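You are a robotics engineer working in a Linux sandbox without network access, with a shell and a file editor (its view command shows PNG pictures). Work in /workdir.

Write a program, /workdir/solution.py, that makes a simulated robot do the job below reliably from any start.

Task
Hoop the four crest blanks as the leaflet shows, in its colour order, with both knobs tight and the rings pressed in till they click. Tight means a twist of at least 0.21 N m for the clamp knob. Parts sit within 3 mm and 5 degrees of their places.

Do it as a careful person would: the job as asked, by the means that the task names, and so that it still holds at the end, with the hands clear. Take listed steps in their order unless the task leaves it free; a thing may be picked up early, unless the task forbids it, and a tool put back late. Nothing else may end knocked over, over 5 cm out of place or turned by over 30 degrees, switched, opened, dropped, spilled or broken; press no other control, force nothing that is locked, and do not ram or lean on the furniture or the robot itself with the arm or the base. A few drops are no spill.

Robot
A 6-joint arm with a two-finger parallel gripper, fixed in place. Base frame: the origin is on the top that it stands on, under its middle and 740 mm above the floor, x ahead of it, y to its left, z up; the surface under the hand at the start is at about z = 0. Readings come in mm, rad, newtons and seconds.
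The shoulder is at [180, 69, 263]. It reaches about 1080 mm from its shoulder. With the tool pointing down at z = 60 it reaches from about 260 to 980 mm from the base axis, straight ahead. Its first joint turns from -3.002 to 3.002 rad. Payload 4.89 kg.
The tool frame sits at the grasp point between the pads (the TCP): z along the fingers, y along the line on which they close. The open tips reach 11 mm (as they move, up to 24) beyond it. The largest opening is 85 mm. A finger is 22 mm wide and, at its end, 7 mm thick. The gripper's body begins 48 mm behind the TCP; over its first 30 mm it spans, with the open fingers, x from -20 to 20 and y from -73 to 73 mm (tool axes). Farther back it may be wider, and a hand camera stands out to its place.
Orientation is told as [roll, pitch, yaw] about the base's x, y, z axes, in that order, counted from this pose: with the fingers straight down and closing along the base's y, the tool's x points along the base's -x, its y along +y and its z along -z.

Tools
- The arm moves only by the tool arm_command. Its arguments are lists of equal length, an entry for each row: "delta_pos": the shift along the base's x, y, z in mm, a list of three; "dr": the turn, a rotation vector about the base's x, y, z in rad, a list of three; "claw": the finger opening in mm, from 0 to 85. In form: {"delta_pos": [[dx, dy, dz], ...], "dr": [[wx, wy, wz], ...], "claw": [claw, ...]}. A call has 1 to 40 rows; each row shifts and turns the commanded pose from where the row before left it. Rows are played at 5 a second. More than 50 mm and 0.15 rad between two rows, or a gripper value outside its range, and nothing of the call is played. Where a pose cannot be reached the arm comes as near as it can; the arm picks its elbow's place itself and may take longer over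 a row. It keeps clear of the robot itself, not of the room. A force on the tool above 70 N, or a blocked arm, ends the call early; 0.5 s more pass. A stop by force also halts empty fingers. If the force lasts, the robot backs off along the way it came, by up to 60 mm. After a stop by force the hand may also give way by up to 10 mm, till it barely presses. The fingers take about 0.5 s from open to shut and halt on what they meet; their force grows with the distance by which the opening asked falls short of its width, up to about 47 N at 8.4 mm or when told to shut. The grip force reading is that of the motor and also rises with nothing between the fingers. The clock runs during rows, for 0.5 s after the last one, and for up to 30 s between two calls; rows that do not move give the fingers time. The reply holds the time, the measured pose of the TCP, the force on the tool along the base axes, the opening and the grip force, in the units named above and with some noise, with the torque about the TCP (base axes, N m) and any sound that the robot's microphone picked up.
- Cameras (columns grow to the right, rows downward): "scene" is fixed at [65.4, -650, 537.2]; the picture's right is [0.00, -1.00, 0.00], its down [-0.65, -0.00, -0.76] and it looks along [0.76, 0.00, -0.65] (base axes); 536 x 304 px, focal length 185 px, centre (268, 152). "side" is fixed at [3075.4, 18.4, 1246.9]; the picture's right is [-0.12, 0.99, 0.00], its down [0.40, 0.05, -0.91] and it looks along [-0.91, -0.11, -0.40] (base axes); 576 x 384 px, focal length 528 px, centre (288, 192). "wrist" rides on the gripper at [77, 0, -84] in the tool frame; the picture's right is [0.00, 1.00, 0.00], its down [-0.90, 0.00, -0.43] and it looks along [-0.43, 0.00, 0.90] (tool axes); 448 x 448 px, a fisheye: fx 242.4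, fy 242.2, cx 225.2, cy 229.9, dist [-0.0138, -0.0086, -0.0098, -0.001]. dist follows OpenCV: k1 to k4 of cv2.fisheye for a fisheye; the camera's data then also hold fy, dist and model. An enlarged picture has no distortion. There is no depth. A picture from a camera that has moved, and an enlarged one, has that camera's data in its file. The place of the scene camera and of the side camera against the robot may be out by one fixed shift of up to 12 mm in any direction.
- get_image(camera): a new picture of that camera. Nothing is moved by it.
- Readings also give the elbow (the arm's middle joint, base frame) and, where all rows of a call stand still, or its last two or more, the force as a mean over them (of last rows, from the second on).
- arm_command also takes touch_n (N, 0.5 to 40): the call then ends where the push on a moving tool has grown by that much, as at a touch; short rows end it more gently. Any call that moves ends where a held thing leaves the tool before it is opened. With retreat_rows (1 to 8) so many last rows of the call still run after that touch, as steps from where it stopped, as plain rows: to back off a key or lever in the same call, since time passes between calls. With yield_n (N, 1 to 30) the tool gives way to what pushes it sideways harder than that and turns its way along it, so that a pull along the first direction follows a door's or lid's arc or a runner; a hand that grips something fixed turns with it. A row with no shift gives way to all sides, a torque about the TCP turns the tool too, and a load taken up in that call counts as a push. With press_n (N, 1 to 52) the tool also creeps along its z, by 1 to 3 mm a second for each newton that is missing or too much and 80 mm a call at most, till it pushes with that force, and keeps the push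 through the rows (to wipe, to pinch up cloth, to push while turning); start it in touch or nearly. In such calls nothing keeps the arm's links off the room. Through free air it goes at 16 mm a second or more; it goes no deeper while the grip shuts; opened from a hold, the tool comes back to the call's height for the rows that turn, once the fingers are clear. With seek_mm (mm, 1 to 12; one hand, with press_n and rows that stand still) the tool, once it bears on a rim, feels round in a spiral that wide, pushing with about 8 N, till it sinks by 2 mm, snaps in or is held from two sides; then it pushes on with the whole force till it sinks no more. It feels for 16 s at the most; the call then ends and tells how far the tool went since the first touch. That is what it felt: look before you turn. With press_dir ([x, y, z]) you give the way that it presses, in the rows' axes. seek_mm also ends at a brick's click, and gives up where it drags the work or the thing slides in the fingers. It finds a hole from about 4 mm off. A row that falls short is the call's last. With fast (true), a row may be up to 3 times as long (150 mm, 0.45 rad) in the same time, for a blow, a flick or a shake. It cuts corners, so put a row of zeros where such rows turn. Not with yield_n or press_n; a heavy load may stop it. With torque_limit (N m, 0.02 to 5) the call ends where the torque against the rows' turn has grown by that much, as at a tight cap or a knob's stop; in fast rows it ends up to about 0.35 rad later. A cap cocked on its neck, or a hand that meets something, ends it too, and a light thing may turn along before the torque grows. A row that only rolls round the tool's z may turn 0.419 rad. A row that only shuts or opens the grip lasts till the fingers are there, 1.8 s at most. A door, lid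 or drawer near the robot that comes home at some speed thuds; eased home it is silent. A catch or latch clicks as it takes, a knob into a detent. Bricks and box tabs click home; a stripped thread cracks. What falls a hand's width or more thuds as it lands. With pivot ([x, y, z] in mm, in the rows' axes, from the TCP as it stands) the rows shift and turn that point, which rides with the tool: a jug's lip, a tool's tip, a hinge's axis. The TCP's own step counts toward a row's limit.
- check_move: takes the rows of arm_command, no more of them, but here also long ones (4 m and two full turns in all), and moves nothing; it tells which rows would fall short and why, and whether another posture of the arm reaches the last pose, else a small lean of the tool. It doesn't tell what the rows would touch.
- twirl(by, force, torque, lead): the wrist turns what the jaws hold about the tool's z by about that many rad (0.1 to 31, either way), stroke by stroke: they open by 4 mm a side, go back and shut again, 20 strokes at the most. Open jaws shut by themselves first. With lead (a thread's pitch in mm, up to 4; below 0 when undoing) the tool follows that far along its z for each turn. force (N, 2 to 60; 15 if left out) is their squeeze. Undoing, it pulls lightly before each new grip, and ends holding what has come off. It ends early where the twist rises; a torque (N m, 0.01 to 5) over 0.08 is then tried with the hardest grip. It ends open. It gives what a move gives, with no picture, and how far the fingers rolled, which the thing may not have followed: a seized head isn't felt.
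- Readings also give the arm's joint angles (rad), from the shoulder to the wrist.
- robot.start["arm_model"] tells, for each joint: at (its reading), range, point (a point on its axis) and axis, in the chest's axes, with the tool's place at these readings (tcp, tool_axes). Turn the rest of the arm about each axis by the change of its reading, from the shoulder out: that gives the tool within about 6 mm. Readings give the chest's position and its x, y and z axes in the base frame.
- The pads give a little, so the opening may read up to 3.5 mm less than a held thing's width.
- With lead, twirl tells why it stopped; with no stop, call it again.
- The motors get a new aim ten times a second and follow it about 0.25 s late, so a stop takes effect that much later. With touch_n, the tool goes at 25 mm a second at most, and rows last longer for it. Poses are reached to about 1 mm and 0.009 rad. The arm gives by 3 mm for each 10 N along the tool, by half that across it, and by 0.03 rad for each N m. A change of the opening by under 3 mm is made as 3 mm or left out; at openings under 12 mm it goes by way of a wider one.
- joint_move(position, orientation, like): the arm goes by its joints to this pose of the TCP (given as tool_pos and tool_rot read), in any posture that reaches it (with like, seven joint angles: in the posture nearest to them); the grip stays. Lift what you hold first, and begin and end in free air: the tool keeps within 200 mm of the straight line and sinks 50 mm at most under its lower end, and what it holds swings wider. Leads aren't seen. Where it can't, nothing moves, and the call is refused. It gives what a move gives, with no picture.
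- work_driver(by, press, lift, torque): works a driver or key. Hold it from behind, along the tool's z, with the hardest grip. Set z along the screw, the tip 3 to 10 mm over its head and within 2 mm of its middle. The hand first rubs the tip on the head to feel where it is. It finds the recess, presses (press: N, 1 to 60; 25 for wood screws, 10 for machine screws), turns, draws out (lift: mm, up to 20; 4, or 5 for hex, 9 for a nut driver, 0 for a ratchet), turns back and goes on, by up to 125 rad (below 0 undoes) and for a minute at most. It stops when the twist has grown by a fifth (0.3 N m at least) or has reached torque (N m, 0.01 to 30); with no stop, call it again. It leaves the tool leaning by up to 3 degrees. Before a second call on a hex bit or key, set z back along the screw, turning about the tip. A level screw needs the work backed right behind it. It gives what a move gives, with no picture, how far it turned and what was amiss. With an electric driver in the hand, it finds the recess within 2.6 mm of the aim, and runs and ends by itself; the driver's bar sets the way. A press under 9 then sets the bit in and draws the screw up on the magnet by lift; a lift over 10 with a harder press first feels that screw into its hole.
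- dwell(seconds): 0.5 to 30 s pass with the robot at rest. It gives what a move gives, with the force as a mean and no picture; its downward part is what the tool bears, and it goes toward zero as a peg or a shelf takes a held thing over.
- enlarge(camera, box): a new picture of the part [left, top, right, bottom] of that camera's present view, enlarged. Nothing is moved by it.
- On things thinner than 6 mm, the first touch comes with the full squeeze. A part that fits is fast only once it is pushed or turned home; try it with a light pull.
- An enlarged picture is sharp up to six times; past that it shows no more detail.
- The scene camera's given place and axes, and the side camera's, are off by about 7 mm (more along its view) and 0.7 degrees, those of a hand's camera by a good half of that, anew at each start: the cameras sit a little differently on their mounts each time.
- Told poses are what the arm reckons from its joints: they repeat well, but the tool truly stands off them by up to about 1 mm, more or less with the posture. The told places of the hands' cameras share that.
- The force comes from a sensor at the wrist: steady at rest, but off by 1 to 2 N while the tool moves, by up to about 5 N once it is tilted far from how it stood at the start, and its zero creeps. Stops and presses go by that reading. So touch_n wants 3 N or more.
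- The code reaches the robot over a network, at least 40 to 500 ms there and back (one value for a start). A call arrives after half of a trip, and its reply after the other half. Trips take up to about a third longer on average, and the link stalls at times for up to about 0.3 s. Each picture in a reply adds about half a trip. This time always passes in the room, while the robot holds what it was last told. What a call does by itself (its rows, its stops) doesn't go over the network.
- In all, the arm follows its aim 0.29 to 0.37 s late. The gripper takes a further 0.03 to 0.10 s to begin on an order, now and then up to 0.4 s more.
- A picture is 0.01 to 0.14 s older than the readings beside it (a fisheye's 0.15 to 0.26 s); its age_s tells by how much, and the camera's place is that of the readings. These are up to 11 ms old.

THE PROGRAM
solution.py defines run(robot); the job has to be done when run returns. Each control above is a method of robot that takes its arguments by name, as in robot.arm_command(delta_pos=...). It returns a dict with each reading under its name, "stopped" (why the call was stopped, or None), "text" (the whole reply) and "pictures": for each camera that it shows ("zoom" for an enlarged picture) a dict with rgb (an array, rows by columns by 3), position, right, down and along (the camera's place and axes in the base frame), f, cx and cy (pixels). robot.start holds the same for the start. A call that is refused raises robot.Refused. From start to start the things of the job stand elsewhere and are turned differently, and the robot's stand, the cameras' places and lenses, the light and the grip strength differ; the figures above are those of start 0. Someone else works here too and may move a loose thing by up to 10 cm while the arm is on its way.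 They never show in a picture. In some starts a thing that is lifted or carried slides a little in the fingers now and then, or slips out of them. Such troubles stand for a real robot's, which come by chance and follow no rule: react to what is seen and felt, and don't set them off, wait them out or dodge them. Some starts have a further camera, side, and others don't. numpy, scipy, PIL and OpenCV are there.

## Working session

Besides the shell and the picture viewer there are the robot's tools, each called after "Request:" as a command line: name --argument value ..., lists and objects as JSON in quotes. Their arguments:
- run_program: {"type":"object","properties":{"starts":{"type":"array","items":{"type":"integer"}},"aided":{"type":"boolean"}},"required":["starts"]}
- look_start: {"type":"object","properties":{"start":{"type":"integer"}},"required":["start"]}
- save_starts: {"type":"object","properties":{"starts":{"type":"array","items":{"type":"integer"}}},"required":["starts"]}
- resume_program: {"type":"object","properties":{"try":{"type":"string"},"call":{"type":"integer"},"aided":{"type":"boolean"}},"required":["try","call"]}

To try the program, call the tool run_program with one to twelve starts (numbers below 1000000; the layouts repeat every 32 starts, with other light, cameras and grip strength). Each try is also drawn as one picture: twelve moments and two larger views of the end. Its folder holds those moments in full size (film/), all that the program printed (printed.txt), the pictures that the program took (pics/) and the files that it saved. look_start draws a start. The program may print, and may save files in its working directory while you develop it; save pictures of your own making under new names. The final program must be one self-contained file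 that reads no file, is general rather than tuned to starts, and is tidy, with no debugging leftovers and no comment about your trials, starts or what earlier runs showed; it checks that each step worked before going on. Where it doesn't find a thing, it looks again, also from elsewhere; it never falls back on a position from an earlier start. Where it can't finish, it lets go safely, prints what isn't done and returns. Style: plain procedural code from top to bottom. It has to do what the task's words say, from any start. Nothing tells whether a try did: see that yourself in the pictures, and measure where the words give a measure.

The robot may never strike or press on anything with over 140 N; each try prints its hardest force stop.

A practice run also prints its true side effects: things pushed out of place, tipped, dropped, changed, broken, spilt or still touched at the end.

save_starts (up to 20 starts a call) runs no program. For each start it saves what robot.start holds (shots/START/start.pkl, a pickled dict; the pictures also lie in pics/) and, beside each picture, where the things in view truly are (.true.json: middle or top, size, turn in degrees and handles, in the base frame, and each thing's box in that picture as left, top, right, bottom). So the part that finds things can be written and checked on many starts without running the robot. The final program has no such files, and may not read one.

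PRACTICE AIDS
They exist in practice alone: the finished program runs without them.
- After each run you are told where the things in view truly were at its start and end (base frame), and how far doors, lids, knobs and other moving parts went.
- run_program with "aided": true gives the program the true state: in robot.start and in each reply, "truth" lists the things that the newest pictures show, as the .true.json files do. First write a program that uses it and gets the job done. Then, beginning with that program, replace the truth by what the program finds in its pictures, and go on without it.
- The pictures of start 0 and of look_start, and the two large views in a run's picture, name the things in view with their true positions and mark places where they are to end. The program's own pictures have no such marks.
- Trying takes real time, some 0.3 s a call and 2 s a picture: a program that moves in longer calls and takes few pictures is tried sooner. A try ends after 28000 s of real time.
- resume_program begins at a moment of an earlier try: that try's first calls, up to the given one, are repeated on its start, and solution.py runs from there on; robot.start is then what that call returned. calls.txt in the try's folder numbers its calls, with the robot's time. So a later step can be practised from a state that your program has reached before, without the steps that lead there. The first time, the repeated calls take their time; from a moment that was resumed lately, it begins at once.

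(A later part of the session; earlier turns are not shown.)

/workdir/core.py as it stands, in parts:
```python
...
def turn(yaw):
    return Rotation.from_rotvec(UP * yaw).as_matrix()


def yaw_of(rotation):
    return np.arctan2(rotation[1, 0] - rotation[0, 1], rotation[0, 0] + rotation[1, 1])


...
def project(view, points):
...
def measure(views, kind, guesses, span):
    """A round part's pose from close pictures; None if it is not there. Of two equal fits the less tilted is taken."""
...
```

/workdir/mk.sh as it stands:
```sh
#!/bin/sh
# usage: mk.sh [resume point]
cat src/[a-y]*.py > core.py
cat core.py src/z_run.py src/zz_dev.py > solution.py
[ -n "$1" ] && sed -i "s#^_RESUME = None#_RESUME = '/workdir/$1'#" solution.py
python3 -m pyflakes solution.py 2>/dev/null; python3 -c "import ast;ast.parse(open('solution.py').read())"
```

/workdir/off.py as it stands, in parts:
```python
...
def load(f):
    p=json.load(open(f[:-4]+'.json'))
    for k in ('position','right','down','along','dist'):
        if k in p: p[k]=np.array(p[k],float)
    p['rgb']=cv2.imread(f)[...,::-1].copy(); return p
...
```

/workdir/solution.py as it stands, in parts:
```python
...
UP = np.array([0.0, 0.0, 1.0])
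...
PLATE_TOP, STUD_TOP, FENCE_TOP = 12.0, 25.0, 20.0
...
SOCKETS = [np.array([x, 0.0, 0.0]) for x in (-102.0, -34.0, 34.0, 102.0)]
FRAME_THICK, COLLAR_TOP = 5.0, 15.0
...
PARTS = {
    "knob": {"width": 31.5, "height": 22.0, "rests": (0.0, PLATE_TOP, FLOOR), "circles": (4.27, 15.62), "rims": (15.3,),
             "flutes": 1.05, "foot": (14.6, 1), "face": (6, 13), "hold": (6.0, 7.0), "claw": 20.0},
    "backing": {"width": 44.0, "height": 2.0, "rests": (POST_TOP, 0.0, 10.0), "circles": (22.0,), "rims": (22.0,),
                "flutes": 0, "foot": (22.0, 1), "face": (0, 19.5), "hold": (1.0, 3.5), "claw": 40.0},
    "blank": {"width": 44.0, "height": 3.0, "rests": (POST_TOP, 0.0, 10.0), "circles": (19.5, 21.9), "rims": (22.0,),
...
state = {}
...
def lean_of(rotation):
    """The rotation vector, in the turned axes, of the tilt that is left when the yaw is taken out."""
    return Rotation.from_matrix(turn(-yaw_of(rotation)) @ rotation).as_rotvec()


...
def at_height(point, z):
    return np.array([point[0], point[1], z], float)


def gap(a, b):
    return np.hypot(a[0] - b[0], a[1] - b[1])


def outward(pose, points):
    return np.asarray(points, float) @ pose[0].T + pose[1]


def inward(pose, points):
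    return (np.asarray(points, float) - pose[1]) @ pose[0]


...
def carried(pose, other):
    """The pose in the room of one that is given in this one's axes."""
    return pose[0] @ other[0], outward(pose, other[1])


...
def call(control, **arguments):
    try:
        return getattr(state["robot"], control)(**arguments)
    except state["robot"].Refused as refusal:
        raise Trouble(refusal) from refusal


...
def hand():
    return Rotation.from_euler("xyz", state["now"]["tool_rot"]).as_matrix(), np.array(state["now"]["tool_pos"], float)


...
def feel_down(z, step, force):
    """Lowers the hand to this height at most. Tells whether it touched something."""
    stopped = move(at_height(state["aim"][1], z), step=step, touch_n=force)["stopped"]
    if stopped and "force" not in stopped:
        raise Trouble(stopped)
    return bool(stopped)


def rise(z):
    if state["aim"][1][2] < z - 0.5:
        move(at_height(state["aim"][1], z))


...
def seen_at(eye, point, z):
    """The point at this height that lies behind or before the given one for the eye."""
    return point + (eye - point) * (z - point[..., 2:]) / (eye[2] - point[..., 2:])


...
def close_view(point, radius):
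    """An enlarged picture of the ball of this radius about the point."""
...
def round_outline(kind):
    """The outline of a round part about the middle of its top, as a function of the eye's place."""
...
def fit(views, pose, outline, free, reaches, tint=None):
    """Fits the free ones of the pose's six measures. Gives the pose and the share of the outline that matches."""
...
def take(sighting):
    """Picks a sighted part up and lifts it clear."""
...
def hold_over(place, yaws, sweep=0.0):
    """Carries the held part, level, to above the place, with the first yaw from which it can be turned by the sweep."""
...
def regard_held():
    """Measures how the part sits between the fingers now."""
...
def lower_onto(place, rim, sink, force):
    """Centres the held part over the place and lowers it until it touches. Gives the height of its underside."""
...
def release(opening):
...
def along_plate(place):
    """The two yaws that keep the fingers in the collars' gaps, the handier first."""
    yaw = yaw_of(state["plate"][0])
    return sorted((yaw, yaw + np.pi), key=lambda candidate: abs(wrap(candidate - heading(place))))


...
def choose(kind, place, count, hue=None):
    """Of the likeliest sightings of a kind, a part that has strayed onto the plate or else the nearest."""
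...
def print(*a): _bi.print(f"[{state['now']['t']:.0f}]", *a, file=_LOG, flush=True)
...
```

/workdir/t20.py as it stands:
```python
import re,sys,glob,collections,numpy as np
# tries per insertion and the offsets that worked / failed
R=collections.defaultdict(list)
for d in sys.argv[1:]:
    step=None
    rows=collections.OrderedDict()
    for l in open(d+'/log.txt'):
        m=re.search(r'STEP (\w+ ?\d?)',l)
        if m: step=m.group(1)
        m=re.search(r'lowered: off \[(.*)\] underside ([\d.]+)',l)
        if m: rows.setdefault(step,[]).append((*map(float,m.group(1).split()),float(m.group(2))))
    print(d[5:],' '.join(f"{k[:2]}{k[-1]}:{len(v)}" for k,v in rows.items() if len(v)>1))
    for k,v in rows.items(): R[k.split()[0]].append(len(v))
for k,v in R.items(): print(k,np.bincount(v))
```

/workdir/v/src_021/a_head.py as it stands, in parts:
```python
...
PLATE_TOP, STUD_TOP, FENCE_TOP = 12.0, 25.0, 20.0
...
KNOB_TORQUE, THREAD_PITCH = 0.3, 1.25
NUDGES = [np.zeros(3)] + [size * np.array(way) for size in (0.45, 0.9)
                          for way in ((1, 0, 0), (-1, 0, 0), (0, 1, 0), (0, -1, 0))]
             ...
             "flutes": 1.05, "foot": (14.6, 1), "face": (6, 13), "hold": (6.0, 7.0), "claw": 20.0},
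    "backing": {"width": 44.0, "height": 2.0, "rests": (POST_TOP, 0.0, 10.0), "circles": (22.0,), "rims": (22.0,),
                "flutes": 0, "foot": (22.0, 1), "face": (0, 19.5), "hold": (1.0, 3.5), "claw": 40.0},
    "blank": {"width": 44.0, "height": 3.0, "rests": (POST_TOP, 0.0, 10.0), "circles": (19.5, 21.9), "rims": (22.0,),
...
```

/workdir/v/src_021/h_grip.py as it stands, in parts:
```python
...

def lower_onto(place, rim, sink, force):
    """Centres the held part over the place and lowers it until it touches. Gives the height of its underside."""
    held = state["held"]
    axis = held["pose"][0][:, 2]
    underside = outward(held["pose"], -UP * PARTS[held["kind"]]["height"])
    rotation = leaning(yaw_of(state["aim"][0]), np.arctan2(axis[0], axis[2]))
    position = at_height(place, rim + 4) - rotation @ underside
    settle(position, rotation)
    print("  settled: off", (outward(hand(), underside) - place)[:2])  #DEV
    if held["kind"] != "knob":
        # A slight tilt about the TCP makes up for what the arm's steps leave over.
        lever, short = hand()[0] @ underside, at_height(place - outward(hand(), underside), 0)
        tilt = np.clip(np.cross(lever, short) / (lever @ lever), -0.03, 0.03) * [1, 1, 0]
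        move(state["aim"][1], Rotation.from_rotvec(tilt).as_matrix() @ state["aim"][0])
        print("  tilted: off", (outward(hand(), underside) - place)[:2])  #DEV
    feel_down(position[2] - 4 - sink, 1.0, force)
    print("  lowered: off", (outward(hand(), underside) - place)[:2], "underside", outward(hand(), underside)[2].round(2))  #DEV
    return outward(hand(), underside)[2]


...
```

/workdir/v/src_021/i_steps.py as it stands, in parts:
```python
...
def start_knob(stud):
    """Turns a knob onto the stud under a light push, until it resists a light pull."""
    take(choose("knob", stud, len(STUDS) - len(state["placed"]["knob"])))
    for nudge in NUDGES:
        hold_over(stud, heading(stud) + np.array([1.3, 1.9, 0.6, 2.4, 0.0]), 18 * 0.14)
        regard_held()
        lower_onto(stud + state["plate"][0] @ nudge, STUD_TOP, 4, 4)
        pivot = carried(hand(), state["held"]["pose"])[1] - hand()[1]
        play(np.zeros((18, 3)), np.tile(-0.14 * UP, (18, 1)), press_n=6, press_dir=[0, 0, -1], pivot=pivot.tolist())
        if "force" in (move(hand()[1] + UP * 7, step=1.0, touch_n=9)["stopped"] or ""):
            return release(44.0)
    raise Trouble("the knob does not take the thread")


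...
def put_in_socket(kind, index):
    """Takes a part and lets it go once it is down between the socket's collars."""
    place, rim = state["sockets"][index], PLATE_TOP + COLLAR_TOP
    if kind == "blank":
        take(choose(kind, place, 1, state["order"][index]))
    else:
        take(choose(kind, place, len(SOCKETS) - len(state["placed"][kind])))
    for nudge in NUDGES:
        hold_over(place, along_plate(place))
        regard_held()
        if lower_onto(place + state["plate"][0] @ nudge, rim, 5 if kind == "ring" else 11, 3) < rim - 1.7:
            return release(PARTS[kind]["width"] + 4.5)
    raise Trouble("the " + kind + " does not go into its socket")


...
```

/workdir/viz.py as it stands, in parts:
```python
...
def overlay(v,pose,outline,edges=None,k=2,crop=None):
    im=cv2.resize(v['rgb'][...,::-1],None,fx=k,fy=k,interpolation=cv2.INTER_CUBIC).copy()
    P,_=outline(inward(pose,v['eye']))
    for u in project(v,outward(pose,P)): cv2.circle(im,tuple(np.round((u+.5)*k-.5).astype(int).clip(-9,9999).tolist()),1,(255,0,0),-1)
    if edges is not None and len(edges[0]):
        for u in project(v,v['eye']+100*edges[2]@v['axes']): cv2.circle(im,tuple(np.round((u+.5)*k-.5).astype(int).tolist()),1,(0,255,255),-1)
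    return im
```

```bash
cd /workdir && grep -h -B1 -A1 "take backing" runs/019_start4/log.txt runs/020_start32/log.txt runs/021_start15/log.txt runs/021_start10/log.txt | grep take | cut -c1-120; cat > ex6.py <<'E'

_rng = np.random.default_rng(1)
_lay = lay_disc
def put_in_socket(kind, index):
    place, rim = state["sockets"][index], PLATE_TOP + COLLAR_TOP
    print("socket", place)
    take(choose(kind, place, len(SOCKETS) - len(state["placed"][kind])))
    hold_over(place, along_plate(place))
    regard_held()
    held = state["held"]
    for k in range(40):
        off = np.r_[_rng.uniform(-1.4, 1.4, 2), 0]
        z = lower_onto(place + off, rim, 3, 3)
        under = outward(hand(), outward(held["pose"], -UP * PARTS[kind]["height"]))
        line = f"MAP {index} {z < rim - 1.7:d} hand {(under - at_height(place, 0)).round(2).tolist()}"
        if z >= rim - 1.7:
            guess = carried(hand(), held["pose"])
            view = close_view(guess[1], 42)
            top = seen_at(view["eye"], guess[1], rim + PARTS[kind]["height"])
            pose, share = fit([view], (guess[0], top), round_outline(kind), range(5), (2.0, 1.2, 0.7, 0.7))
            line += f" view {(seen_at(view['eye'], pose[1], top[2]) - place)[:2].round(2).tolist()} z {pose[1][2]:.2f} lean {lean_of(pose[0])[:2].round(3).tolist()}"
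        print(line)
        if k >= 18 and z < rim - 1.7:
            break
        rise(hand()[1][2] + rim + 3 - z)
    feel_down(hand()[1][2] - 8, 1.0, 3)
    release(PARTS[kind]["width"] + 4.5)
def lay_disc(kind, index):
    if kind == "blank":
        raise ValueError("end of experiment")
    _lay(kind, index)
E
./mk.sh runs/021_start10/point_155.pkl && cat ex6.py >> solution.py
```

```text
[484]   take backing [ 289.71 -888.71   21.  ] swing -0.0 lean [ 0.   -0.05  0.  ]
[525]   take backing [ 215.79 -876.48   21.  ] swing -0.0 lean [0. 0. 0.]
[558]   take backing [ 363.56 -900.88   21.  ] swing -0.0 lean [-0.  -0.2 -0. ]
[620]   take backing [ 362.93 -900.99   21.  ] swing 0.45 lean [-0.  -0.2  0. ]
[681]   take backing [ 363.14 -900.34   21.  ] swing -0.45 lean [ 0.   -0.25  0.  ]
[744]   take backing [ 363.69 -900.73   21.  ] swing 0.9 lean [ 0.   -0.25 -0.  ]
[804]   take backing [ 363.77 -900.54   21.  ] swing 0.0 lean [-0.  -0.2 -0. ]
[845]   take backing [ 437.65 -913.38   21.  ] swing 0.0 lean [-0.   -0.35 -0.  ]
[902]   take backing [ 438.56 -913.64   21.  ] swing 0.45 lean [-0.  -0.4 -0. ]
[957]   take backing [ 438.2  -914.22   21.  ] swing -0.45 lean [ 0.   -0.45 -0.  ]
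[1014]   take backing [ 436.98 -914.03   21.  ] swing 0.0 lean [ 0.   -0.35 -0.  ]
[1071]   take backing [ 436.84 -914.54   21.  ] swing 0.45 lean [-0.  -0.4  0. ]
[1127]   take backing [ 437.11 -914.94   21.  ] swing -0.45 lean [-0.   -0.45 -0.  ]
[523]   take backing [ 239.47 -171.78   21.  ] swing -0.0 lean [ 0.   0.2 -0. ]
[606]   take backing [ 222.33 -244.33   21.  ] swing 0.0 lean [ 0.  0. -0.]
[648]   take backing [ 205.03 -317.54   21.  ] swing 0.0 lean [0. 0. 0.]
[686]   take backing [ 188.47 -390.79   21.  ] swing 0.0 lean [0. 0. 0.]
[508]   take backing [ 275.22 -137.38   21.  ] swing 0.3 lean [-0.    0.15  0.  ]
[547]   take backing [ 244.22 -205.66   21.  ] swing 0.0 lean [-0.   0.1 -0. ]
[587]   take backing [ 213.22 -273.89   21.  ] swing 0.0 lean [ 0.  0. -0.]
[643]   take backing [ 182.73 -342.33   21.  ] swing 0.0 lean [0. 0. 0.]
[576]   take backing [ 303.86 -200.75   21.  ] swing 0.0 lean [0. 0. 0.]
[622]   take backing [ 303.21 -275.55   21.  ] swing -0.0 lean [0. 0. 0.]
[659]   take backing [ 304.52 -125.58   21.  ] swing -0.0 lean [ 0.   0.1 -0. ]
[696]   take backing [305.42 -50.83  21.  ] swing 0.0 lean [-0.   0.2  0. ]
[847]   take backing [305.04 -50.76  21.  ] swing 0.45 lean [0.  0.2 0. ]
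```

Request:
resume_program --try "021_start10" --call 155 --aided true

```text
start 10: the program ran to its end; ended at 1294 s after 476 calls; force stops 0; side effects: none; picture: runs/023_start10/film.png
truly, at the start (base frame, mm): crest frame middle [584.0, -88.0, 16.0], turned 178.0 degrees; backing disc middle [302.0, -276.0, 20.0], turned -1.0 degrees; crest blank middle [857.0, -195.0, 21.0], turned 12.0 degrees; backing disc middle [303.0, -201.0, 20.0], turned -1.0 degrees; crest blank middle [889.0, -341.0, 21.0], turned 12.0 degrees; backing disc middle [304.0, -126.0, 20.0], turned -1.0 degrees; crest blank middle [841.0, -121.0, 21.0], turned 12.0 degrees; backing disc middle [305.0, -51.0, 20.0], turned -1.0 degrees; crest blank middle [873.0, -268.0, 21.0], turned 12.0 degrees; clamp knob middle [245.0, -350.0, 11.0], turned 13.0 degrees; clamp knob middle [523.0, -417.0, 11.0], turned -131.0 degrees; hoop ring middle [470.0, -328.0, 7.0], turned -17.0 degrees; hoop ring middle [751.0, -314.0, 7.0], turned -57.0 degrees; hoop ring middle [749.0, -398.0, 7.0], turned 2.0 degrees; hoop ring middle [617.0, -317.0, 7.0], turned 5.0 degrees; frame rest middle [524.0, -122.0, 6.0], turned -1.0 degrees
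truly, at the end (base frame, mm): crest frame middle [551.0, -225.0, 20.0], turned 0.0 degrees; backing disc middle [517.0, -226.0, 18.0], turned 69.0 degrees; crest blank middle [857.0, -195.0, 21.0], turned 12.0 degrees; backing disc middle [449.0, -225.0, 18.0], turned 64.0 degrees; crest blank middle [889.0, -341.0, 21.0], turned 12.0 degrees; backing disc middle [585.0, -225.0, 18.0], turned 56.0 degrees; crest blank middle [841.0, -121.0, 21.0], turned 12.0 degrees; backing disc middle [653.0, -225.0, 18.0], turned 43.0 degrees; crest blank middle [873.0, -268.0, 21.0], turned 12.0 degrees; clamp knob middle [382.0, -213.0, 28.0], turned 67.0 degrees; clamp knob middle [718.0, -213.0, 28.0], turned -87.0 degrees; hoop ring middle [470.0, -328.0, 7.0], turned -17.0 degrees; hoop ring middle [751.0, -313.0, 7.0], turned -57.0 degrees; hoop ring middle [749.0, -398.0, 7.0], turned 2.0 degrees; hoop ring middle [617.0, -317.0, 7.0], turned 6.0 degrees; frame rest middle [524.0, -122.0, 6.0], turned -1.0 degrees
```

```bash
cd /workdir && grep "MAP\|socket\|in hand\|take\|TROUBLE" runs/023_start10/log.txt | cut -c1-130 | grep -v MAP; cat > t21.py <<'E'
import re,sys,numpy as np,cv2
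S=110;W=int(4*S)
img=np.full((2*W,4*W,3),255,np.uint8); D={}
for l in open(sys.argv[1]+'/log.txt'):
    m=re.search(r'MAP (\d) (\d) hand \[(.*?)\](?: view \[(.*?)\] z ([\d.]+) lean \[(.*?)\])?',l)
    if not m: continue
    i,ok=int(m.group(1)),int(m.group(2)); h=np.array(eval(m.group(3)))
    cv2.circle(img,(int(i*W+W/2+h[0]*S),int(W/2-h[1]*S)),7,(0,160,0) if ok else (0,0,255),-1)
    cv2.putText(img,f'{h[2]:.1f}',(int(i*W+W/2+h[0]*S)+8,int(W/2-h[1]*S)+4),0,.4,(0,0,0))
    if m.group(4):
        v=np.array(eval(m.group(4))); D.setdefault(i,[]).append(np.r_[v-h[:2],float(m.group(5)),h[2],eval(m.group(6))])
        cv2.circle(img,(int(i*W+W/2+v[0]*S),int(W+W/2-v[1]*S)),7,(0,0,255),-1)
for i in range(4):
    for j in range(2):
        c=(int(i*W+W/2),int(j*W+W/2)); cv2.circle(img,c,int(.6*S),(0,0,0)); cv2.drawMarker(img,c,(0,0,0)); cv2.rectangle(img,(i*W,j*W),(i*W+W,j*W+W),(0,0,0))
cv2.imwrite('v/a.png',cv2.resize(img,None,fx=.8,fy=.8,interpolation=cv2.INTER_AREA))
for i,d in D.items(): print(i,np.mean(d,0).round(3),np.std(d,0).round(3))
E
python3 t21.py runs/023_start10
```

```text
[561] RESUMED finding the sockets
[564]   socket [ 1.19 -0.01 12.  ] share 0.83
[566]   socket [ 1.07  0.1  12.  ] share 0.83
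[568]   socket [ 0.93  0.1  12.  ] share 0.83
[570]   socket [ 0.81  0.21 12.  ] share 0.83
[570] socket [ 449.67 -224.58   17.  ]
[576]   take backing [ 303.84 -200.7    21.  ] swing 0.0 lean [0. 0. 0.]
[589]   in hand: moved [ 0.78 -0.17 -0.09] axis [-0.   -0.01 -0.  ] TRUTH backing disc [-0.09 -0.78  0.7 ] tilt 0
[779] socket [ 517.67 -224.51   17.  ]
[784]   take backing [ 303.27 -275.9    21.  ] swing -0.0 lean [0. 0. 0.]
[797]   in hand: moved [ 1.33  0.69 -0.27] axis [-0.01 -0.03 -0.  ] TRUTH backing disc [-0.4  -0.02  0.9 ] tilt 2
[946] socket [ 585.67 -224.45   17.  ]
[952]   take backing [ 304.39 -125.52   21.  ] swing -0.0 lean [ 0.   0.1 -0. ]
[965]   in hand: moved [ 1.37  0.7  -0.23] axis [-0.02 -0.01 -0.  ] TRUTH backing disc [-0.37  0.67  0.57] tilt 1
[1112] socket [ 653.67 -224.38   17.  ]
[1118]   take backing [305.   -50.66  21.  ] swing 0.0 lean [-0.   0.2  0. ]
[1131]   in hand: moved [ 1.13 -0.01 -0.03] axis [-0.02 -0.01 -0.  ] TRUTH backing disc [ 0.12 -0.29 -0.08] tilt 0
0 [-9.9700e-01 -1.5400e-01  2.8341e+01  2.6037e+01 -2.5000e-02 -8.0000e-03] [0.497 0.266 0.599 0.63  0.016 0.018]
1 [-1.2690e+00  8.7000e-02  2.8490e+01  2.6046e+01 -1.1000e-02 -2.4000e-02] [0.497 0.245 0.594 0.601 0.027 0.019]
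2 [-0.096 -0.066 29.536 27.327 -0.042 -0.043] [0.645 0.172 1.029 0.987 0.011 0.015]
3 [-1.1400e-01  2.6000e-02  2.9168e+01  2.6919e+01 -2.7000e-02 -3.0000e-02] [0.339 0.223 0.617 0.643 0.017 0.018]
```

View /workdir/v/a.png

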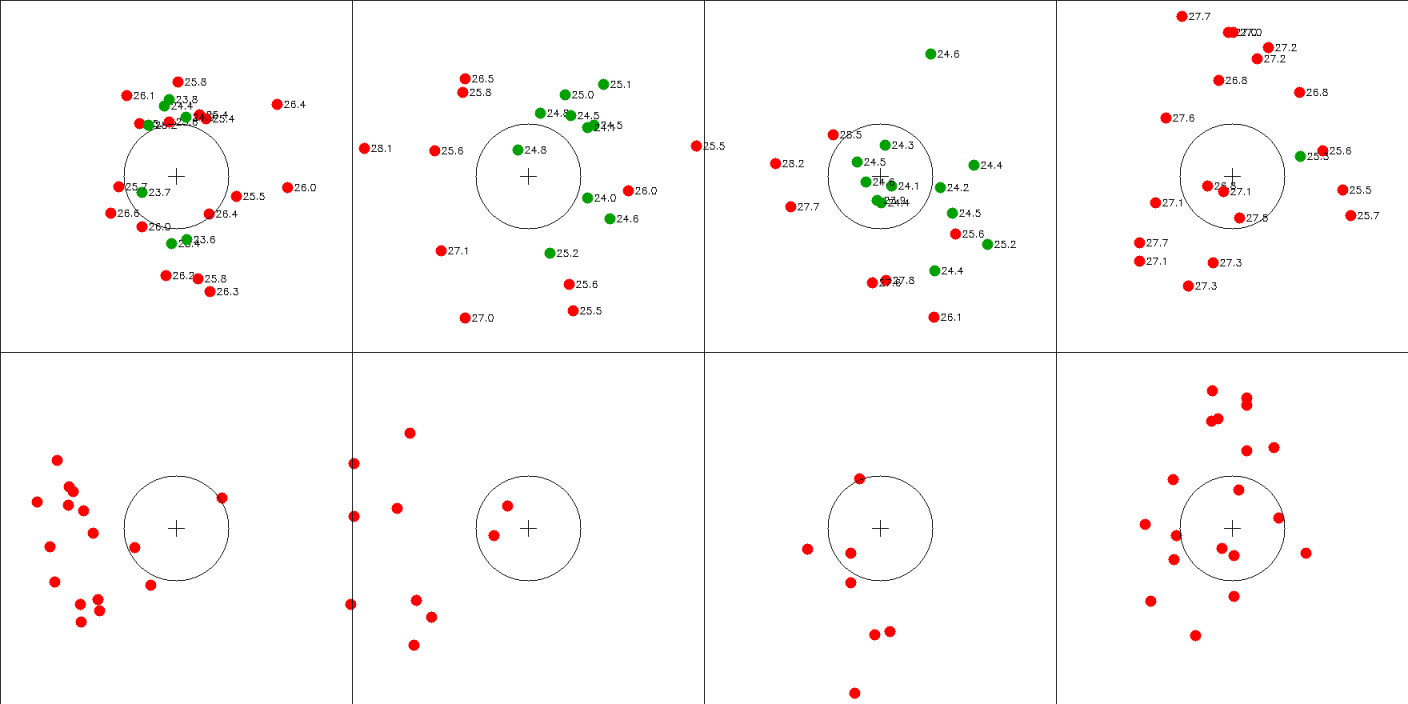

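```bash
cd /workdir && cat t19.py; cat viz.py; cat ds.py; grep -n "enlarge" runs/023_start10/calls.log | head -8
```

```text
import pickle,sys,glob,numpy as np,core,viz
from core import *
core.print=lambda *a:None
ims=[]
for a in sys.argv[1:]:
    run,c=a.split(':')
    for s in pickle.load(open(f'v/ds_{run}.pkl','rb')):
        v=s['view']
        if v['call']!=int(c): continue
        p=measure([v],s['kind'],[(np.eye(3),s['top'])],9) or (np.eye(3),s['top'])
        im=viz.overlay(v,p,round_outline(s['kind']),k=3); u=(project(v,s['top']-UP*8)*3).astype(int).clip(300,im.shape[0]-300)
        im=im[u[1]-300:u[1]+300,u[0]-300:u[0]+300]
        ims.append((255*(im/255.)**.6).astype(np.uint8))
while len(ims)%3: ims.append(ims[0]*0)
cv2.imwrite('v/a.png',np.vstack([np.hstack(ims[i:i+3]) for i in range(0,len(ims),3)]))
from core import *
def overlay(v,pose,outline,edges=None,k=2,crop=None):
    im=cv2.resize(v['rgb'][...,::-1],None,fx=k,fy=k,interpolation=cv2.INTER_CUBIC).copy()
    P,_=outline(inward(pose,v['eye']))
    for u in project(v,outward(pose,P)): cv2.circle(im,tuple(np.round((u+.5)*k-.5).astype(int).clip(-9,9999).tolist()),1,(255,0,0),-1)
    if edges is not None and len(edges[0]):
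        for u in project(v,v['eye']+100*edges[2]@v['axes']): cv2.circle(im,tuple(np.round((u+.5)*k-.5).astype(int).tolist()),1,(0,255,255),-1)
    return im
import pickle,sys,glob,numpy as np
from core import *
K={'clamp knob':'knob','backing disc':'backing','crest blank':'blank','hoop ring':'ring'}
import os
for f in sorted(glob.glob('runs/0[12]*/dump.pkl')):
    run=f.split('/')[1]
    if run<'018' or os.path.exists(f'v/ds_{run}.pkl'): continue
    d=pickle.load(open(f,'rb')); S=[]
    for v in d['views']:
        if v.get('dist') is not None or not v['truth']: continue
        for t in v['truth']:
            k=K.get(t['name'])
            if not k or 'centre' not in t: continue
            top=np.array(t['centre'])+UP*PARTS[k]['height']/2
            if np.linalg.norm(top-v['eye'])<200 and np.linalg.norm(project(v,top)-np.array(v['rgb'].shape[1::-1])/2)<50:
                held=abs(v['opening']-PARTS[k]['width'])<2.5 and np.linalg.norm(top-v['hand'][1])<28
                if held or abs(v['opening']-PARTS[k]['width']-10)<1.5:
                    S.append(dict(run=run,view={a:b for a,b in v.items() if a!='truth'},kind=k,top=top,held=held,tilt=t['tilt'],white=d['state']['white']))
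    pickle.dump(S,open(f'v/ds_{run}.pkl','wb'))
    print(run,len(S))
2:157 enlarge {'camera': 'wrist', 'box': [157, 173, 293, 308]} 
4:159 enlarge {'camera': 'wrist', 'box': [157, 173, 293, 308]} 
6:161 enlarge {'camera': 'wrist', 'box': [157, 174, 293, 309]} 
8:163 enlarge {'camera': 'wrist', 'box': [157, 174, 293, 309]} 
12:167 enlarge {'camera': 'wrist', 'box': [149, 167, 302, 321]} 
20:175 enlarge {'camera': 'wrist', 'box': [146, 198, 307, 359]} 
24:179 enlarge {'camera': 'wrist', 'box': [146, 200, 306, 360]} 
30:185 enlarge {'camera': 'wrist', 'box': [146, 200, 306, 360]} 
```

```bash
cd /workdir && cat > t22.py <<'E'
import pickle,sys,numpy as np,core,viz
from core import *
core.print=lambda *a:None
ims=[]
for run in sys.argv[1:]:
    S=[s for s in pickle.load(open(f'v/ds_{run}.pkl','rb')) if s['kind']=='backing' and s['held']]
    s=S[len(S)//2]; v=s['view']
    p=measure([v],s['kind'],[(np.eye(3),s['top'])],9)
    print(run,(p[1]-s['top'])@turn(yaw_of(v['hand'][0])),lean_of(turn(-yaw_of(v['hand'][0]))@p[0]))
    col=[]
    big=cv2.resize(v['rgb'][...,::-1],None,fx=4,fy=4,interpolation=cv2.INTER_CUBIC)
    im=viz.overlay(v,p,round_outline(s['kind']),k=4)
    for sx in (1,-1):
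        u=(project(v,s['top']+sx*21*turn(yaw_of(v['hand'][0]))[:,0])*4).astype(int)
        col.append(im[u[1]-110:u[1]+110,u[0]-220:u[0]+220])
    ims.append(np.vstack(col))
while len(ims)%3: ims.append(ims[0]*0)
cv2.imwrite('v/a.png',np.vstack([np.hstack(ims[i:i+3]) for i in range(0,len(ims),3)]))
E
mkdir -p v/skip; python3 ds.py; rm -f v/ds_022* v/ds_023*; python3 t22.py 021_start10 020_start32 019_start4 021_start15 021_start14 021_start8
```

```text
021_start10 40
021_start12 29
021_start13 29
021_start14 28
021_start15 24
021_start8 29
022_start10 8
023_start10 60
021_start10 [ 0.61764547  0.35505496 -0.36828257] [ 8.71628030e-03 -3.08679170e-02 -6.77742562e-20]
020_start32 [ 0.25616488 -0.32345304 -1.1800551 ] [-7.24293558e-03  1.05452567e-03  1.33832401e-19]
019_start4 [ 0.0357657   1.34905886 -0.53877294] [ 9.36246465e-04  3.33956351e-03 -5.91783931e-17]
021_start15 [ 0.61633535 -0.40367824  0.54106646] [ 1.73244199e-02 -2.32211616e-03  1.52473695e-19]
021_start14 [ 2.18103439  0.22059161 -0.61582797] [1.47857884e-02 8.00795602e-04 6.80234666e-18]
021_start8 [ 0.58614535  0.78971977 -0.72055976] [ 2.13537192e-02 -7.48093063e-04 -1.34349648e-18]
```

View /workdir/v/a.png

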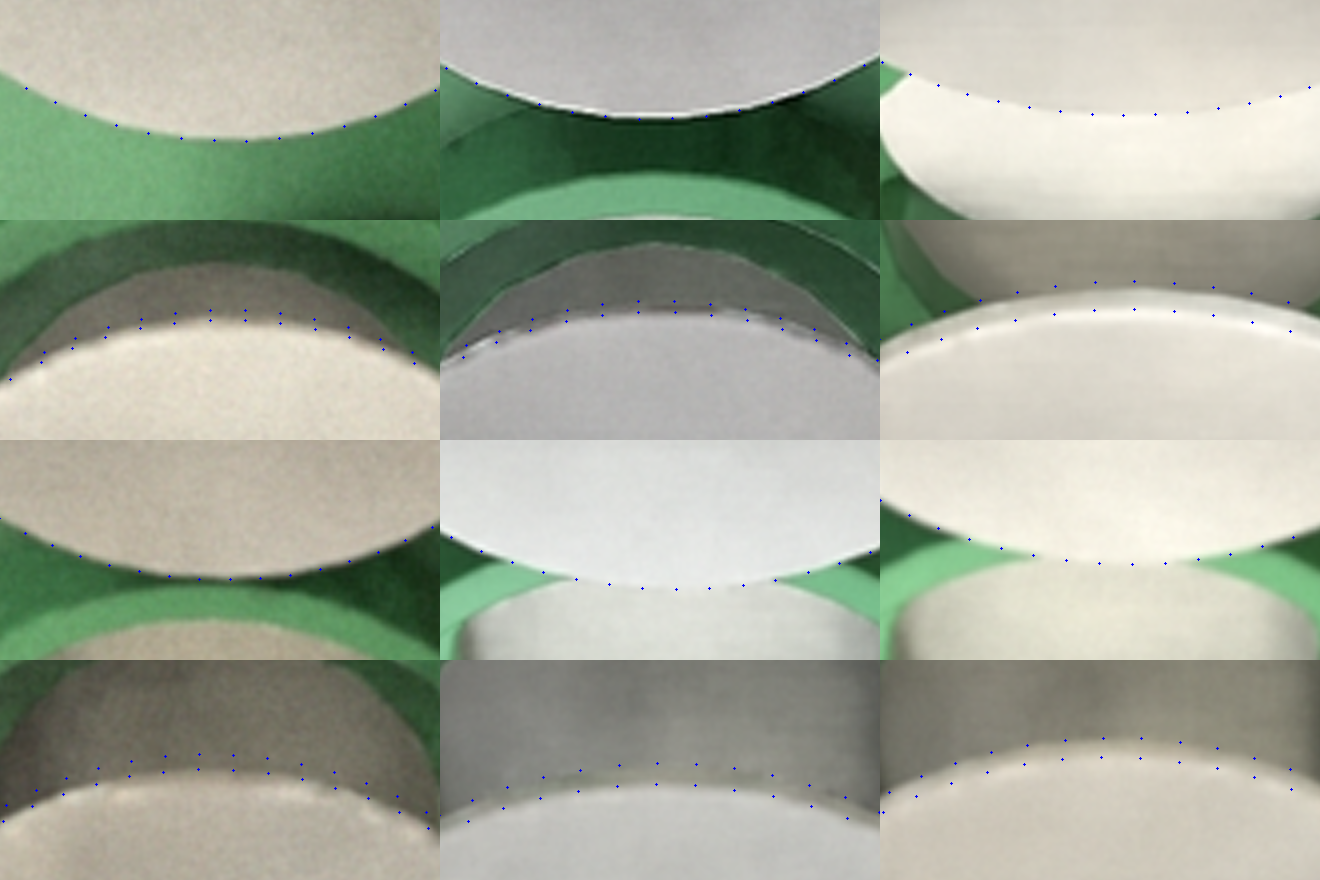

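```bash
cd /workdir && python3 - <<'E'
p='src/a_head.py'; s=open(p).read()
old=s[s.index('NUDGES = '):s.index('TRIES = ')]
s=s.replace(old,'''NUDGES = [0.7 * np.array([x, y, 0]) for x, y in ((0, 0), (1, 0), (-1, 0), (0.5, 0.9), (0.5, -0.9), (-0.5, 0.9), (-0.5, -0.9),
                                                 (2, 0), (-2, 0), (1.5, 0.9), (1.5, -0.9), (-1.5, 0.9), (-1.5, -0.9))]
''')
s=s.replace('''"circles": (22.0,), "rims": (22.0,),
                "flutes": 0, "foot": (22.0, 1)''','''"circles": (21.85,), "rims": (22.0,),
                "flutes": 0, "foot": (21.75, 1)''')
open(p,'w').write(s)
p='src/i_steps.py'; s=open(p).read()
s=s.replace('''lower_onto(stud + state["plate"][0] @ nudge, STUD_TOP, 4, 4)''','''lower_onto(stud, nudge, STUD_TOP, 4, 4)''')
s=s.replace('''lower_onto(place + state["plate"][0] @ nudge, rim,''','''lower_onto(place, nudge, rim,''')
open(p,'w').write(s)
p='src/h_grip.py'; s=open(p).read()
s=s.replace('''def lower_onto(place, rim, sink, force):
    """Centres the held part over the place and lowers it until it touches. Gives the height of its underside."""
    held = state["held"]
''','''def lower_onto(place, nudge, rim, sink, force):
    """Centres the held part over the nudged place and lowers it until it touches. Gives the height of its underside."""
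    held = state["held"]
    place = place + turn(yaw_of(state["aim"][0])) @ nudge
''')
open(p,'w').write(s)
E
cat > ex7.py <<'E'

# ---- practice only: open the fingers in mid-carry to exercise the recovery
_DROP = {"frame": 0.0, "knob": 0.6, "backing": 0.6, "blank": 0.6, "ring": 0.6}
_drop_rng = None
_plan = {"at": None, "step": None}
_persist = persist
def persist(step, *arguments):
    global _drop_rng
    if _drop_rng is None and state["plate"] is not None:
        _drop_rng = np.random.default_rng(int(abs(state["plate"][1][0]) * 1000) + _SEED)
    _plan["at"] = None if _drop_rng is None else (_drop_rng.random(), _drop_rng.random())
    return _persist(step, *arguments)
_hold_over = hold_over
def hold_over(place, yaws, sweep=0.0):
    if _plan["at"] and _plan["at"][0] < _DROP[state["held"]["kind"]]:
        _plan["left"] = _plan["at"][1] * 1.05 * gap(hand()[1], place)
        _plan["at"] = None
    try:
        return _hold_over(place, yaws, sweep)
    finally:
        _plan["left"] = None
_play2 = play
def play(shifts, turns, **options):
    if _plan.get("left") is not None:
        way = np.cumsum(np.linalg.norm(np.array(shifts)[:, :2], axis=1))
        if way[-1] >= _plan["left"]:
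            k = int(np.argmax(way >= _plan["left"])) + 1
            _plan["left"] = None
            claw = state["claw"]
            sh, tu = np.vstack([shifts[:k + 1], np.zeros((3, 3))]), np.vstack([turns[:k + 1], np.zeros((3, 3))])
            claws = [claw] * (k - 1) + [state["held"]["width"] + 8] * 3
            claws += [claw] * (len(sh) - len(claws))
            state["now"] = call("arm_command", delta_pos=sh.tolist(), dr=tu.tolist(), claw=claws)
            state["aim"] = hand()
            print("DROPPED", state["held"]["kind"], "hand on plate", inward(state["plate"], hand()[1]), state["now"].get("heard"))
            return dict(state["now"], stopped="the held thing left the tool")
        _plan["left"] -= way[-1]
    return _play2(shifts, turns, **options)
_take_stock = take_stock
def take_stock(views):
    _take_stock(views)
    for t in _truth[0] or []:
        if t.get("tilt", 0) > 4 and "centre" in t: print("  TRUTH tilted", t["name"], t["centre"], t["tilt"], inward(state["plate"], t["centre"]))
_SEED = 0
E
./mk.sh && python3 t18.py backing | tail -3; cat ex7.py >> solution.py; python3 -m pyflakes solution.py
```

```text
('backing', False) 89 bad 0 mean [-0.3, 0.39, 0.61, 0.86] sd [0.66, 0.95, 0.37, 0.51] spread [0.0, 0.0, 0.0, 0.01]
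('backing', np.True_) 108 bad 0 mean [0.01, 0.3, -0.05, 0.56] sd [0.83, 0.65, 0.48, 0.72] spread [0.0, 0.0, 0.01, 0.01]
0.44924959858056857
python3.13: No module named pyflakes
```

Request:
run_program --starts '[46,45]' --aided true

```text
start 46: the program ran to its end; ended at 1504 s after 518 calls; force stops 0; side effects: none; picture: runs/024_start46/film.png
truly, at the start (base frame, mm): crest frame middle [556.0, 257.0, 20.0], turned -143.0 degrees; backing disc middle [494.0, -128.0, 20.0], turned 58.0 degrees; crest blank middle [750.0, 484.0, 21.0], turned 41.0 degrees; backing disc middle [431.0, -88.0, 20.0], turned 58.0 degrees; crest blank middle [850.0, 372.0, 21.0], turned 41.0 degrees; backing disc middle [368.0, -48.0, 20.0], turned 58.0 degrees; crest blank middle [701.0, 540.0, 21.0], turned 41.0 degrees; backing disc middle [304.0, -8.0, 20.0], turned 58.0 degrees; crest blank middle [800.0, 428.0, 21.0], turned 41.0 degrees; clamp knob middle [656.0, 44.0, 11.0], turned 138.0 degrees; clamp knob middle [952.0, 409.0, 11.0], turned -122.0 degrees; hoop ring middle [580.0, 11.0, 7.0], turned -63.0 degrees; hoop ring middle [750.0, 1.0, 7.0], turned -7.0 degrees; hoop ring middle [721.0, 115.0, 7.0], turned -122.0 degrees; hoop ring middle [760.0, 199.0, 7.0], turned -140.0 degrees; backing board middle [399.0, -68.0, 10.0], turned 58.0 degrees
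truly, at the end (base frame, mm): crest frame middle [618.0, 159.0, 20.0], turned 45.0 degrees; backing disc middle [594.0, 136.0, 18.0], turned -147.0 degrees; crest blank middle [750.0, 484.0, 21.0], turned 41.0 degrees; backing disc middle [546.0, 88.0, 18.0], turned 144.0 degrees; crest blank middle [850.0, 372.0, 21.0], turned 41.0 degrees; backing disc middle [612.0, 57.0, 1.0], turned 141.0 degrees; crest blank middle [701.0, 540.0, 21.0], turned 41.0 degrees; backing disc middle [304.0, -8.0, 20.0], turned 58.0 degrees; crest blank middle [800.0, 428.0, 21.0], turned 41.0 degrees; clamp knob middle [491.0, 49.0, 28.0], turned 148.0 degrees; clamp knob middle [729.0, 287.0, 28.0], turned -138.0 degrees; hoop ring middle [587.0, 9.0, 7.0], turned -62.0 degrees; hoop ring middle [750.0, 1.0, 7.0], turned -7.0 degrees; hoop ring middle [721.0, 115.0, 7.0], turned -122.0 degrees; hoop ring middle [760.0, 199.0, 7.0], turned -140.0 degrees; frame rest middle [539.0, 223.0, 6.0], turned 38.0 degrees

start 45: the program ran to its end; ended at 974 s after 297 calls; force stops 0; side effects: none; picture: runs/024_start45/film.png
truly, at the start (base frame, mm): crest frame middle [281.0, -466.0, 17.0], turned 87.0 degrees; backing disc middle [529.0, -765.0, 20.0], turned 87.0 degrees; crest blank middle [344.0, -173.0, 21.0], turned 99.0 degrees; backing disc middle [455.0, -761.0, 20.0], turned 87.0 degrees; crest blank middle [492.0, -151.0, 21.0], turned 99.0 degrees; backing disc middle [380.0, -756.0, 20.0], turned 87.0 degrees; crest blank middle [270.0, -184.0, 21.0], turned 99.0 degrees; backing disc middle [305.0, -752.0, 20.0], turned 87.0 degrees; crest blank middle [418.0, -162.0, 21.0], turned 99.0 degrees; clamp knob middle [309.0, -861.0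, 11.0], turned 126.0 degrees; clamp knob middle [559.0, -307.0, 11.0], turned -170.0 degrees; hoop ring middle [448.0, -582.0, 7.0], turned 102.0 degrees; hoop ring middle [502.0, -381.0, 7.0], turned -37.0 degrees; hoop ring middle [542.0, -533.0, 7.0], turned 61.0 degrees; hoop ring middle [461.0, -297.0, 7.0], turned -84.0 degrees; blank board middle [381.0, -168.0, 10.0], turned 99.0 degrees
truly, at the end (base frame, mm): crest frame middle [375.0, -500.0, 20.0], turned 90.0 degrees; backing disc middle [536.0, -767.0, 20.0], turned 87.0 degrees; crest blank middle [344.0, -173.0, 21.0], turned 99.0 degrees; backing disc middle [461.0, -763.0, 20.0], turned 87.0 degrees; crest blank middle [492.0, -151.0, 21.0], turned 99.0 degrees; backing disc middle [386.0, -759.0, 20.0], turned 87.0 degrees; crest blank middle [270.0, -184.0, 21.0], turned 99.0 degrees; backing disc middle [316.0, -703.0, 8.0], turned -97.0 degrees; crest blank middle [418.0, -162.0, 21.0], turned 99.0 degrees; clamp knob middle [363.0, -668.0, 28.0], turned 118.0 degrees; clamp knob middle [363.0, -332.0, 28.0], turned -178.0 degrees; hoop ring middle [448.0, -582.0, 7.0], turned 102.0 degrees; hoop ring middle [502.0, -381.0, 7.0], turned -37.0 degrees; hoop ring middle [542.0, -533.0, 7.0], turned 61.0 degrees; hoop ring middle [461.0, -297.0, 7.0], turned -84.0 degrees; backing board middle [423.0, -761.0, 10.0], turned 87.0 degrees
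```

```bash
cd /workdir; for r in runs/024_start46 runs/024_start45; do echo == $r; grep "STEP\|DROP\|TROUBLE\|found near\|TRUTH tilted\|take \|Stopped" $r/log.txt | cut -c1-150; done
```

```text
== runs/024_start46
[0] STEP finding the plate and reading the leaflet 0
[58] STEP frame 29
[100] TROUBLE mount_frame () the frame is not in the fingers as it should be
[204] STEP knob 1 96
[210]   take knob [656.95  44.05  22.  ] swing -0.0 lean [0. 0. 0.]
[224] DROPPED knob hand on plate [-154.74   -1.38   75.8 ] None
[224] TROUBLE fit_knob (0,) the held thing left the tool
[246]   TRUTH tilted clamp knob [519.0, -35.0, 11.0] 180 [-208.14  -66.23   11.  ]
[259]   found near knob [521.18 -33.99  23.75] 0.03
[294]   take knob [519.68 -34.95  22.  ] swing -0.45 lean [0. 0. 0.]
[520] STEP knob 2 169
[526]   take knob [952.63 409.41  22.  ] swing -0.0 lean [ 0.   -0.35  0.  ]
[683] TROUBLE fit_knob (1,) stopped in row 3: the held thing left the tool; the commanded pose is now the measured one
[703]   TRUTH tilted clamp knob [491.0, 49.0, 28.0] 180 [-168.45   12.92   28.  ]
[716]   found near knob [730.91 286.25  48.43] 0.01
[750]   take knob [733.74 287.63  39.  ] swing -0.0 lean [ 0.  0. -0.]
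[759] TROUBLE fit_knob (1,) stopped in row 2: the held thing left the tool; the commanded pose is now the measured one
[780]   TRUTH tilted clamp knob [491.0, 49.0, 28.0] 180 [-168.45   12.92   28.  ]
[792]   found near knob [730.56 285.9   51.17] 0.14
[834]   take knob [729.36 286.55  46.02] swing -0.45 lean [-0.   -0.01 -0.  ]
[1041] STEP finding the sockets 326
[1050] STEP backing 1 334
[1056]   take backing [431.88 -88.37  21.  ] swing -0.0 lean [ 0.  0. -0.]
[1089] STEP backing 2 355
[1093]   take backing [ 495.16 -128.29   21.  ] swing -0.0 lean [0. 0. 0.]
[1106] DROPPED backing hand on plate [-59.02 -19.45  66.4 ] None
[1106] TROUBLE lay_disc ('backing', 1) the held thing left the tool
[1128]   TRUTH tilted backing disc [578.0, 41.0, 15.0] 6 [-112.66  -54.32   15.  ]
[1128]   TRUTH tilted clamp knob [491.0, 49.0, 28.0] 180 [-168.45   12.92   28.  ]
[1142]   found near backing [545.39  87.9   12.79] 0.24
[1142]   found near backing [579.49  40.63  21.09] 0.16
[1165]   take backing [578.27  40.56  17.4 ] swing -0.75 lean [-0.02 -0.09  0.  ]
[1196] STEP backing 3 401
[1201]   take backing [368.53 -48.55  21.  ] swing 0.0 lean [0. 0. 0.]
[1216] DROPPED backing hand on plate [  1.58 -13.79  66.8 ] None
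[1216] TROUBLE lay_disc ('backing', 2) the held thing left the tool
[1238]   TRUTH tilted backing disc [601.0, 67.0, 10.0] 24 [-78.01 -52.24  10.  ]
[1238]   TRUTH tilted clamp knob [491.0, 49.0, 28.0] 180 [-168.45   12.92   28.  ]
[1251]   found near backing [602.51  67.47  15.29] 0.46
[1251]   found near backing [594.76 135.59  17.72] 0.33
[1251]   found near backing [549.4   88.27  23.56] 0.13
[1273]   take backing [602.01  66.85  10.83] swing -0.74 lean [-0.03  0.4  -0.  ]
[1279] TROUBLE lay_disc ('backing', 2) the backing was not gripped
[1299]   TRUTH tilted clamp knob [491.0, 49.0, 28.0] 180 [-168.45   12.92   28.  ]
[1312]   found near backing [594.92 128.05  33.82] 0.1
[1312]   found near backing [549.24  87.22  23.48] 0.12
[1312]   found near backing [612.73  56.49   6.8 ] 0.03
[1330]   take backing [612.83  56.35   2.  ] swing -0.3 lean [ 0.  0. -0.]
[1334] TROUBLE lay_disc ('backing', 2) a finger met something beside the backing
[1354]   TRUTH tilted clamp knob [491.0, 49.0, 28.0] 180 [-168.45   12.92   28.  ]
[1367]   found near backing [596.4  125.63  40.73] 0.14
[1367]   found near backing [547.76  87.68  19.94] 0.06
[1367]   found near backing [613.21  56.37   7.18] 0.03
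[1386]   take backing [612.63  56.49   2.  ] swing -1.2 lean [0. 0. 0.]
[1390] TROUBLE lay_disc ('backing', 2) a finger met something beside the backing
[1410]   TRUTH tilted clamp knob [491.0, 49.0, 28.0] 180 [-168.45   12.92   28.  ]
[1423]   found near backing [596.52 125.2   40.84] 0.13
[1423]   found near backing [548.34  87.31  20.51] 0.1
[1423]   found near backing [613.4   55.92   7.66] 0.05
[1442]   take backing [612.74  56.47   2.  ] swing -0.3 lean [0. 0. 0.]
[1445] TROUBLE lay_disc ('backing', 2) a finger met something beside the backing
[1465]   TRUTH tilted clamp knob [491.0, 49.0, 28.0] 180 [-168.45   12.92   28.  ]
[1478]   found near backing [549.41  87.05  22.77] 0.06
[1478]   found near backing [596.92 124.86  41.71] 0.16
[1478]   found near backing [613.36  56.16   7.61] 0.03
[1497]   take backing [613.11  56.63   2.  ] swing -0.75 lean [0. 0. 0.]
[1500] TROUBLE lay_disc ('backing', 2) a finger met something beside the backing
[1500] Stopped: a finger met something beside the backing
== runs/024_start45
[0] STEP finding the plate and reading the leaflet 0
[64] STEP frame 29
[116] STEP knob 1 54
[124]   take knob [ 308.68 -861.68   22.  ] swing 0.0 lean [0. 0. 0.]
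[141] DROPPED knob hand on plate [-228.33   27.39   77.7 ] None
[141] TROUBLE fit_knob (0,) the held thing left the tool
[162]   TRUTH tilted backing disc [318.0, -718.0, 8.0] 162 [-217.62   57.28    8.  ]
[174]   found near knob [ 339.47 -763.12   44.32] 0.32
[209]   take knob [ 335.55 -760.4    34.  ] swing 1.05 lean [ 0.  0. -0.]
[390] STEP knob 2 112
[394]   take knob [ 559.2  -307.62   22.  ] swing 0.0 lean [0. 0. 0.]
[581] STEP finding the sockets 144
[592] STEP backing 1 152
[603]   take backing [ 318.06 -718.32    9.2 ] swing -0.15 lean [ 0.01 -0.32  0.  ]
[610] TROUBLE lay_disc ('backing', 0) the backing was not gripped
[633]   TRUTH tilted backing disc [316.0, -703.0, 8.0] 18 [-202.61   59.28    8.  ]
[646]   found near backing [ 460.36 -762.18   23.29] 0.02
[646]   found near backing [ 316.94 -703.77   13.85] 0.33
[646]   found near backing [ 386.47 -758.21   23.47] 0.02
[674]   take backing [ 315.88 -703.54    9.41] swing -1.04 lean [ 0.02  0.22 -0.  ]
[682] TROUBLE lay_disc ('backing', 0) the backing was not gripped
[708]   TRUTH tilted backing disc [316.0, -703.0, 8.0] 18 [-202.61   59.28    8.  ]
[721]   found near backing [ 459.97 -761.94   23.15] 0.02
[721]   found near backing [ 316.51 -703.36   13.14] 0.32
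[721]   found near backing [ 385.99 -757.82   23.6 ] 0.02
[749]   take backing [ 315.75 -703.65    9.05] swing -1.49 lean [-0.12  0.24  0.  ]
[753] TROUBLE lay_disc ('backing', 0) a finger met something beside the backing
[780]   TRUTH tilted backing disc [316.0, -703.0, 8.0] 18 [-202.61   59.28    8.  ]
[793]   found near backing [ 460.14 -762.17   23.01] 0.01
[793]   found near backing [ 316.63 -703.61   13.  ] 0.33
[793]   found near backing [ 386.17 -758.09   23.17] 0.03
[821]   take backing [ 315.85 -703.39    9.74] swing 0.32 lean [0.32 0.15 0.  ]
[825] TROUBLE lay_disc ('backing', 0) a finger met something beside the backing
[849]   TRUTH tilted backing disc [316.0, -703.0, 8.0] 18 [-202.61   59.28    8.  ]
[862]   found near backing [ 460.04 -762.17   23.05] 0.02
[862]   found near backing [ 316.46 -703.63   13.45] 0.34
[862]   found near backing [ 386.05 -758.07   23.52] 0.02
[889]   take backing [ 315.9  -703.56    9.66] swing -1.04 lean [ 0.02  0.22 -0.  ]
[897] TROUBLE lay_disc ('backing', 0) the backing was not gripped
[921]   TRUTH tilted backing disc [316.0, -703.0, 8.0] 18 [-202.61   59.28    8.  ]
[935]   found near backing [ 459.71 -761.82   23.12] 0.02
[935]   found near backing [ 316.36 -703.26   12.62] 0.31
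[935]   found near backing [ 385.75 -757.69   23.57] 0.02
[964]   take backing [ 315.66 -703.66    9.06] swing 1.21 lean [ 0.23 -0.16 -0.  ]
[968] TROUBLE lay_disc ('backing', 0) a finger met something beside the backing
[968] Stopped: a finger met something beside the backing
```

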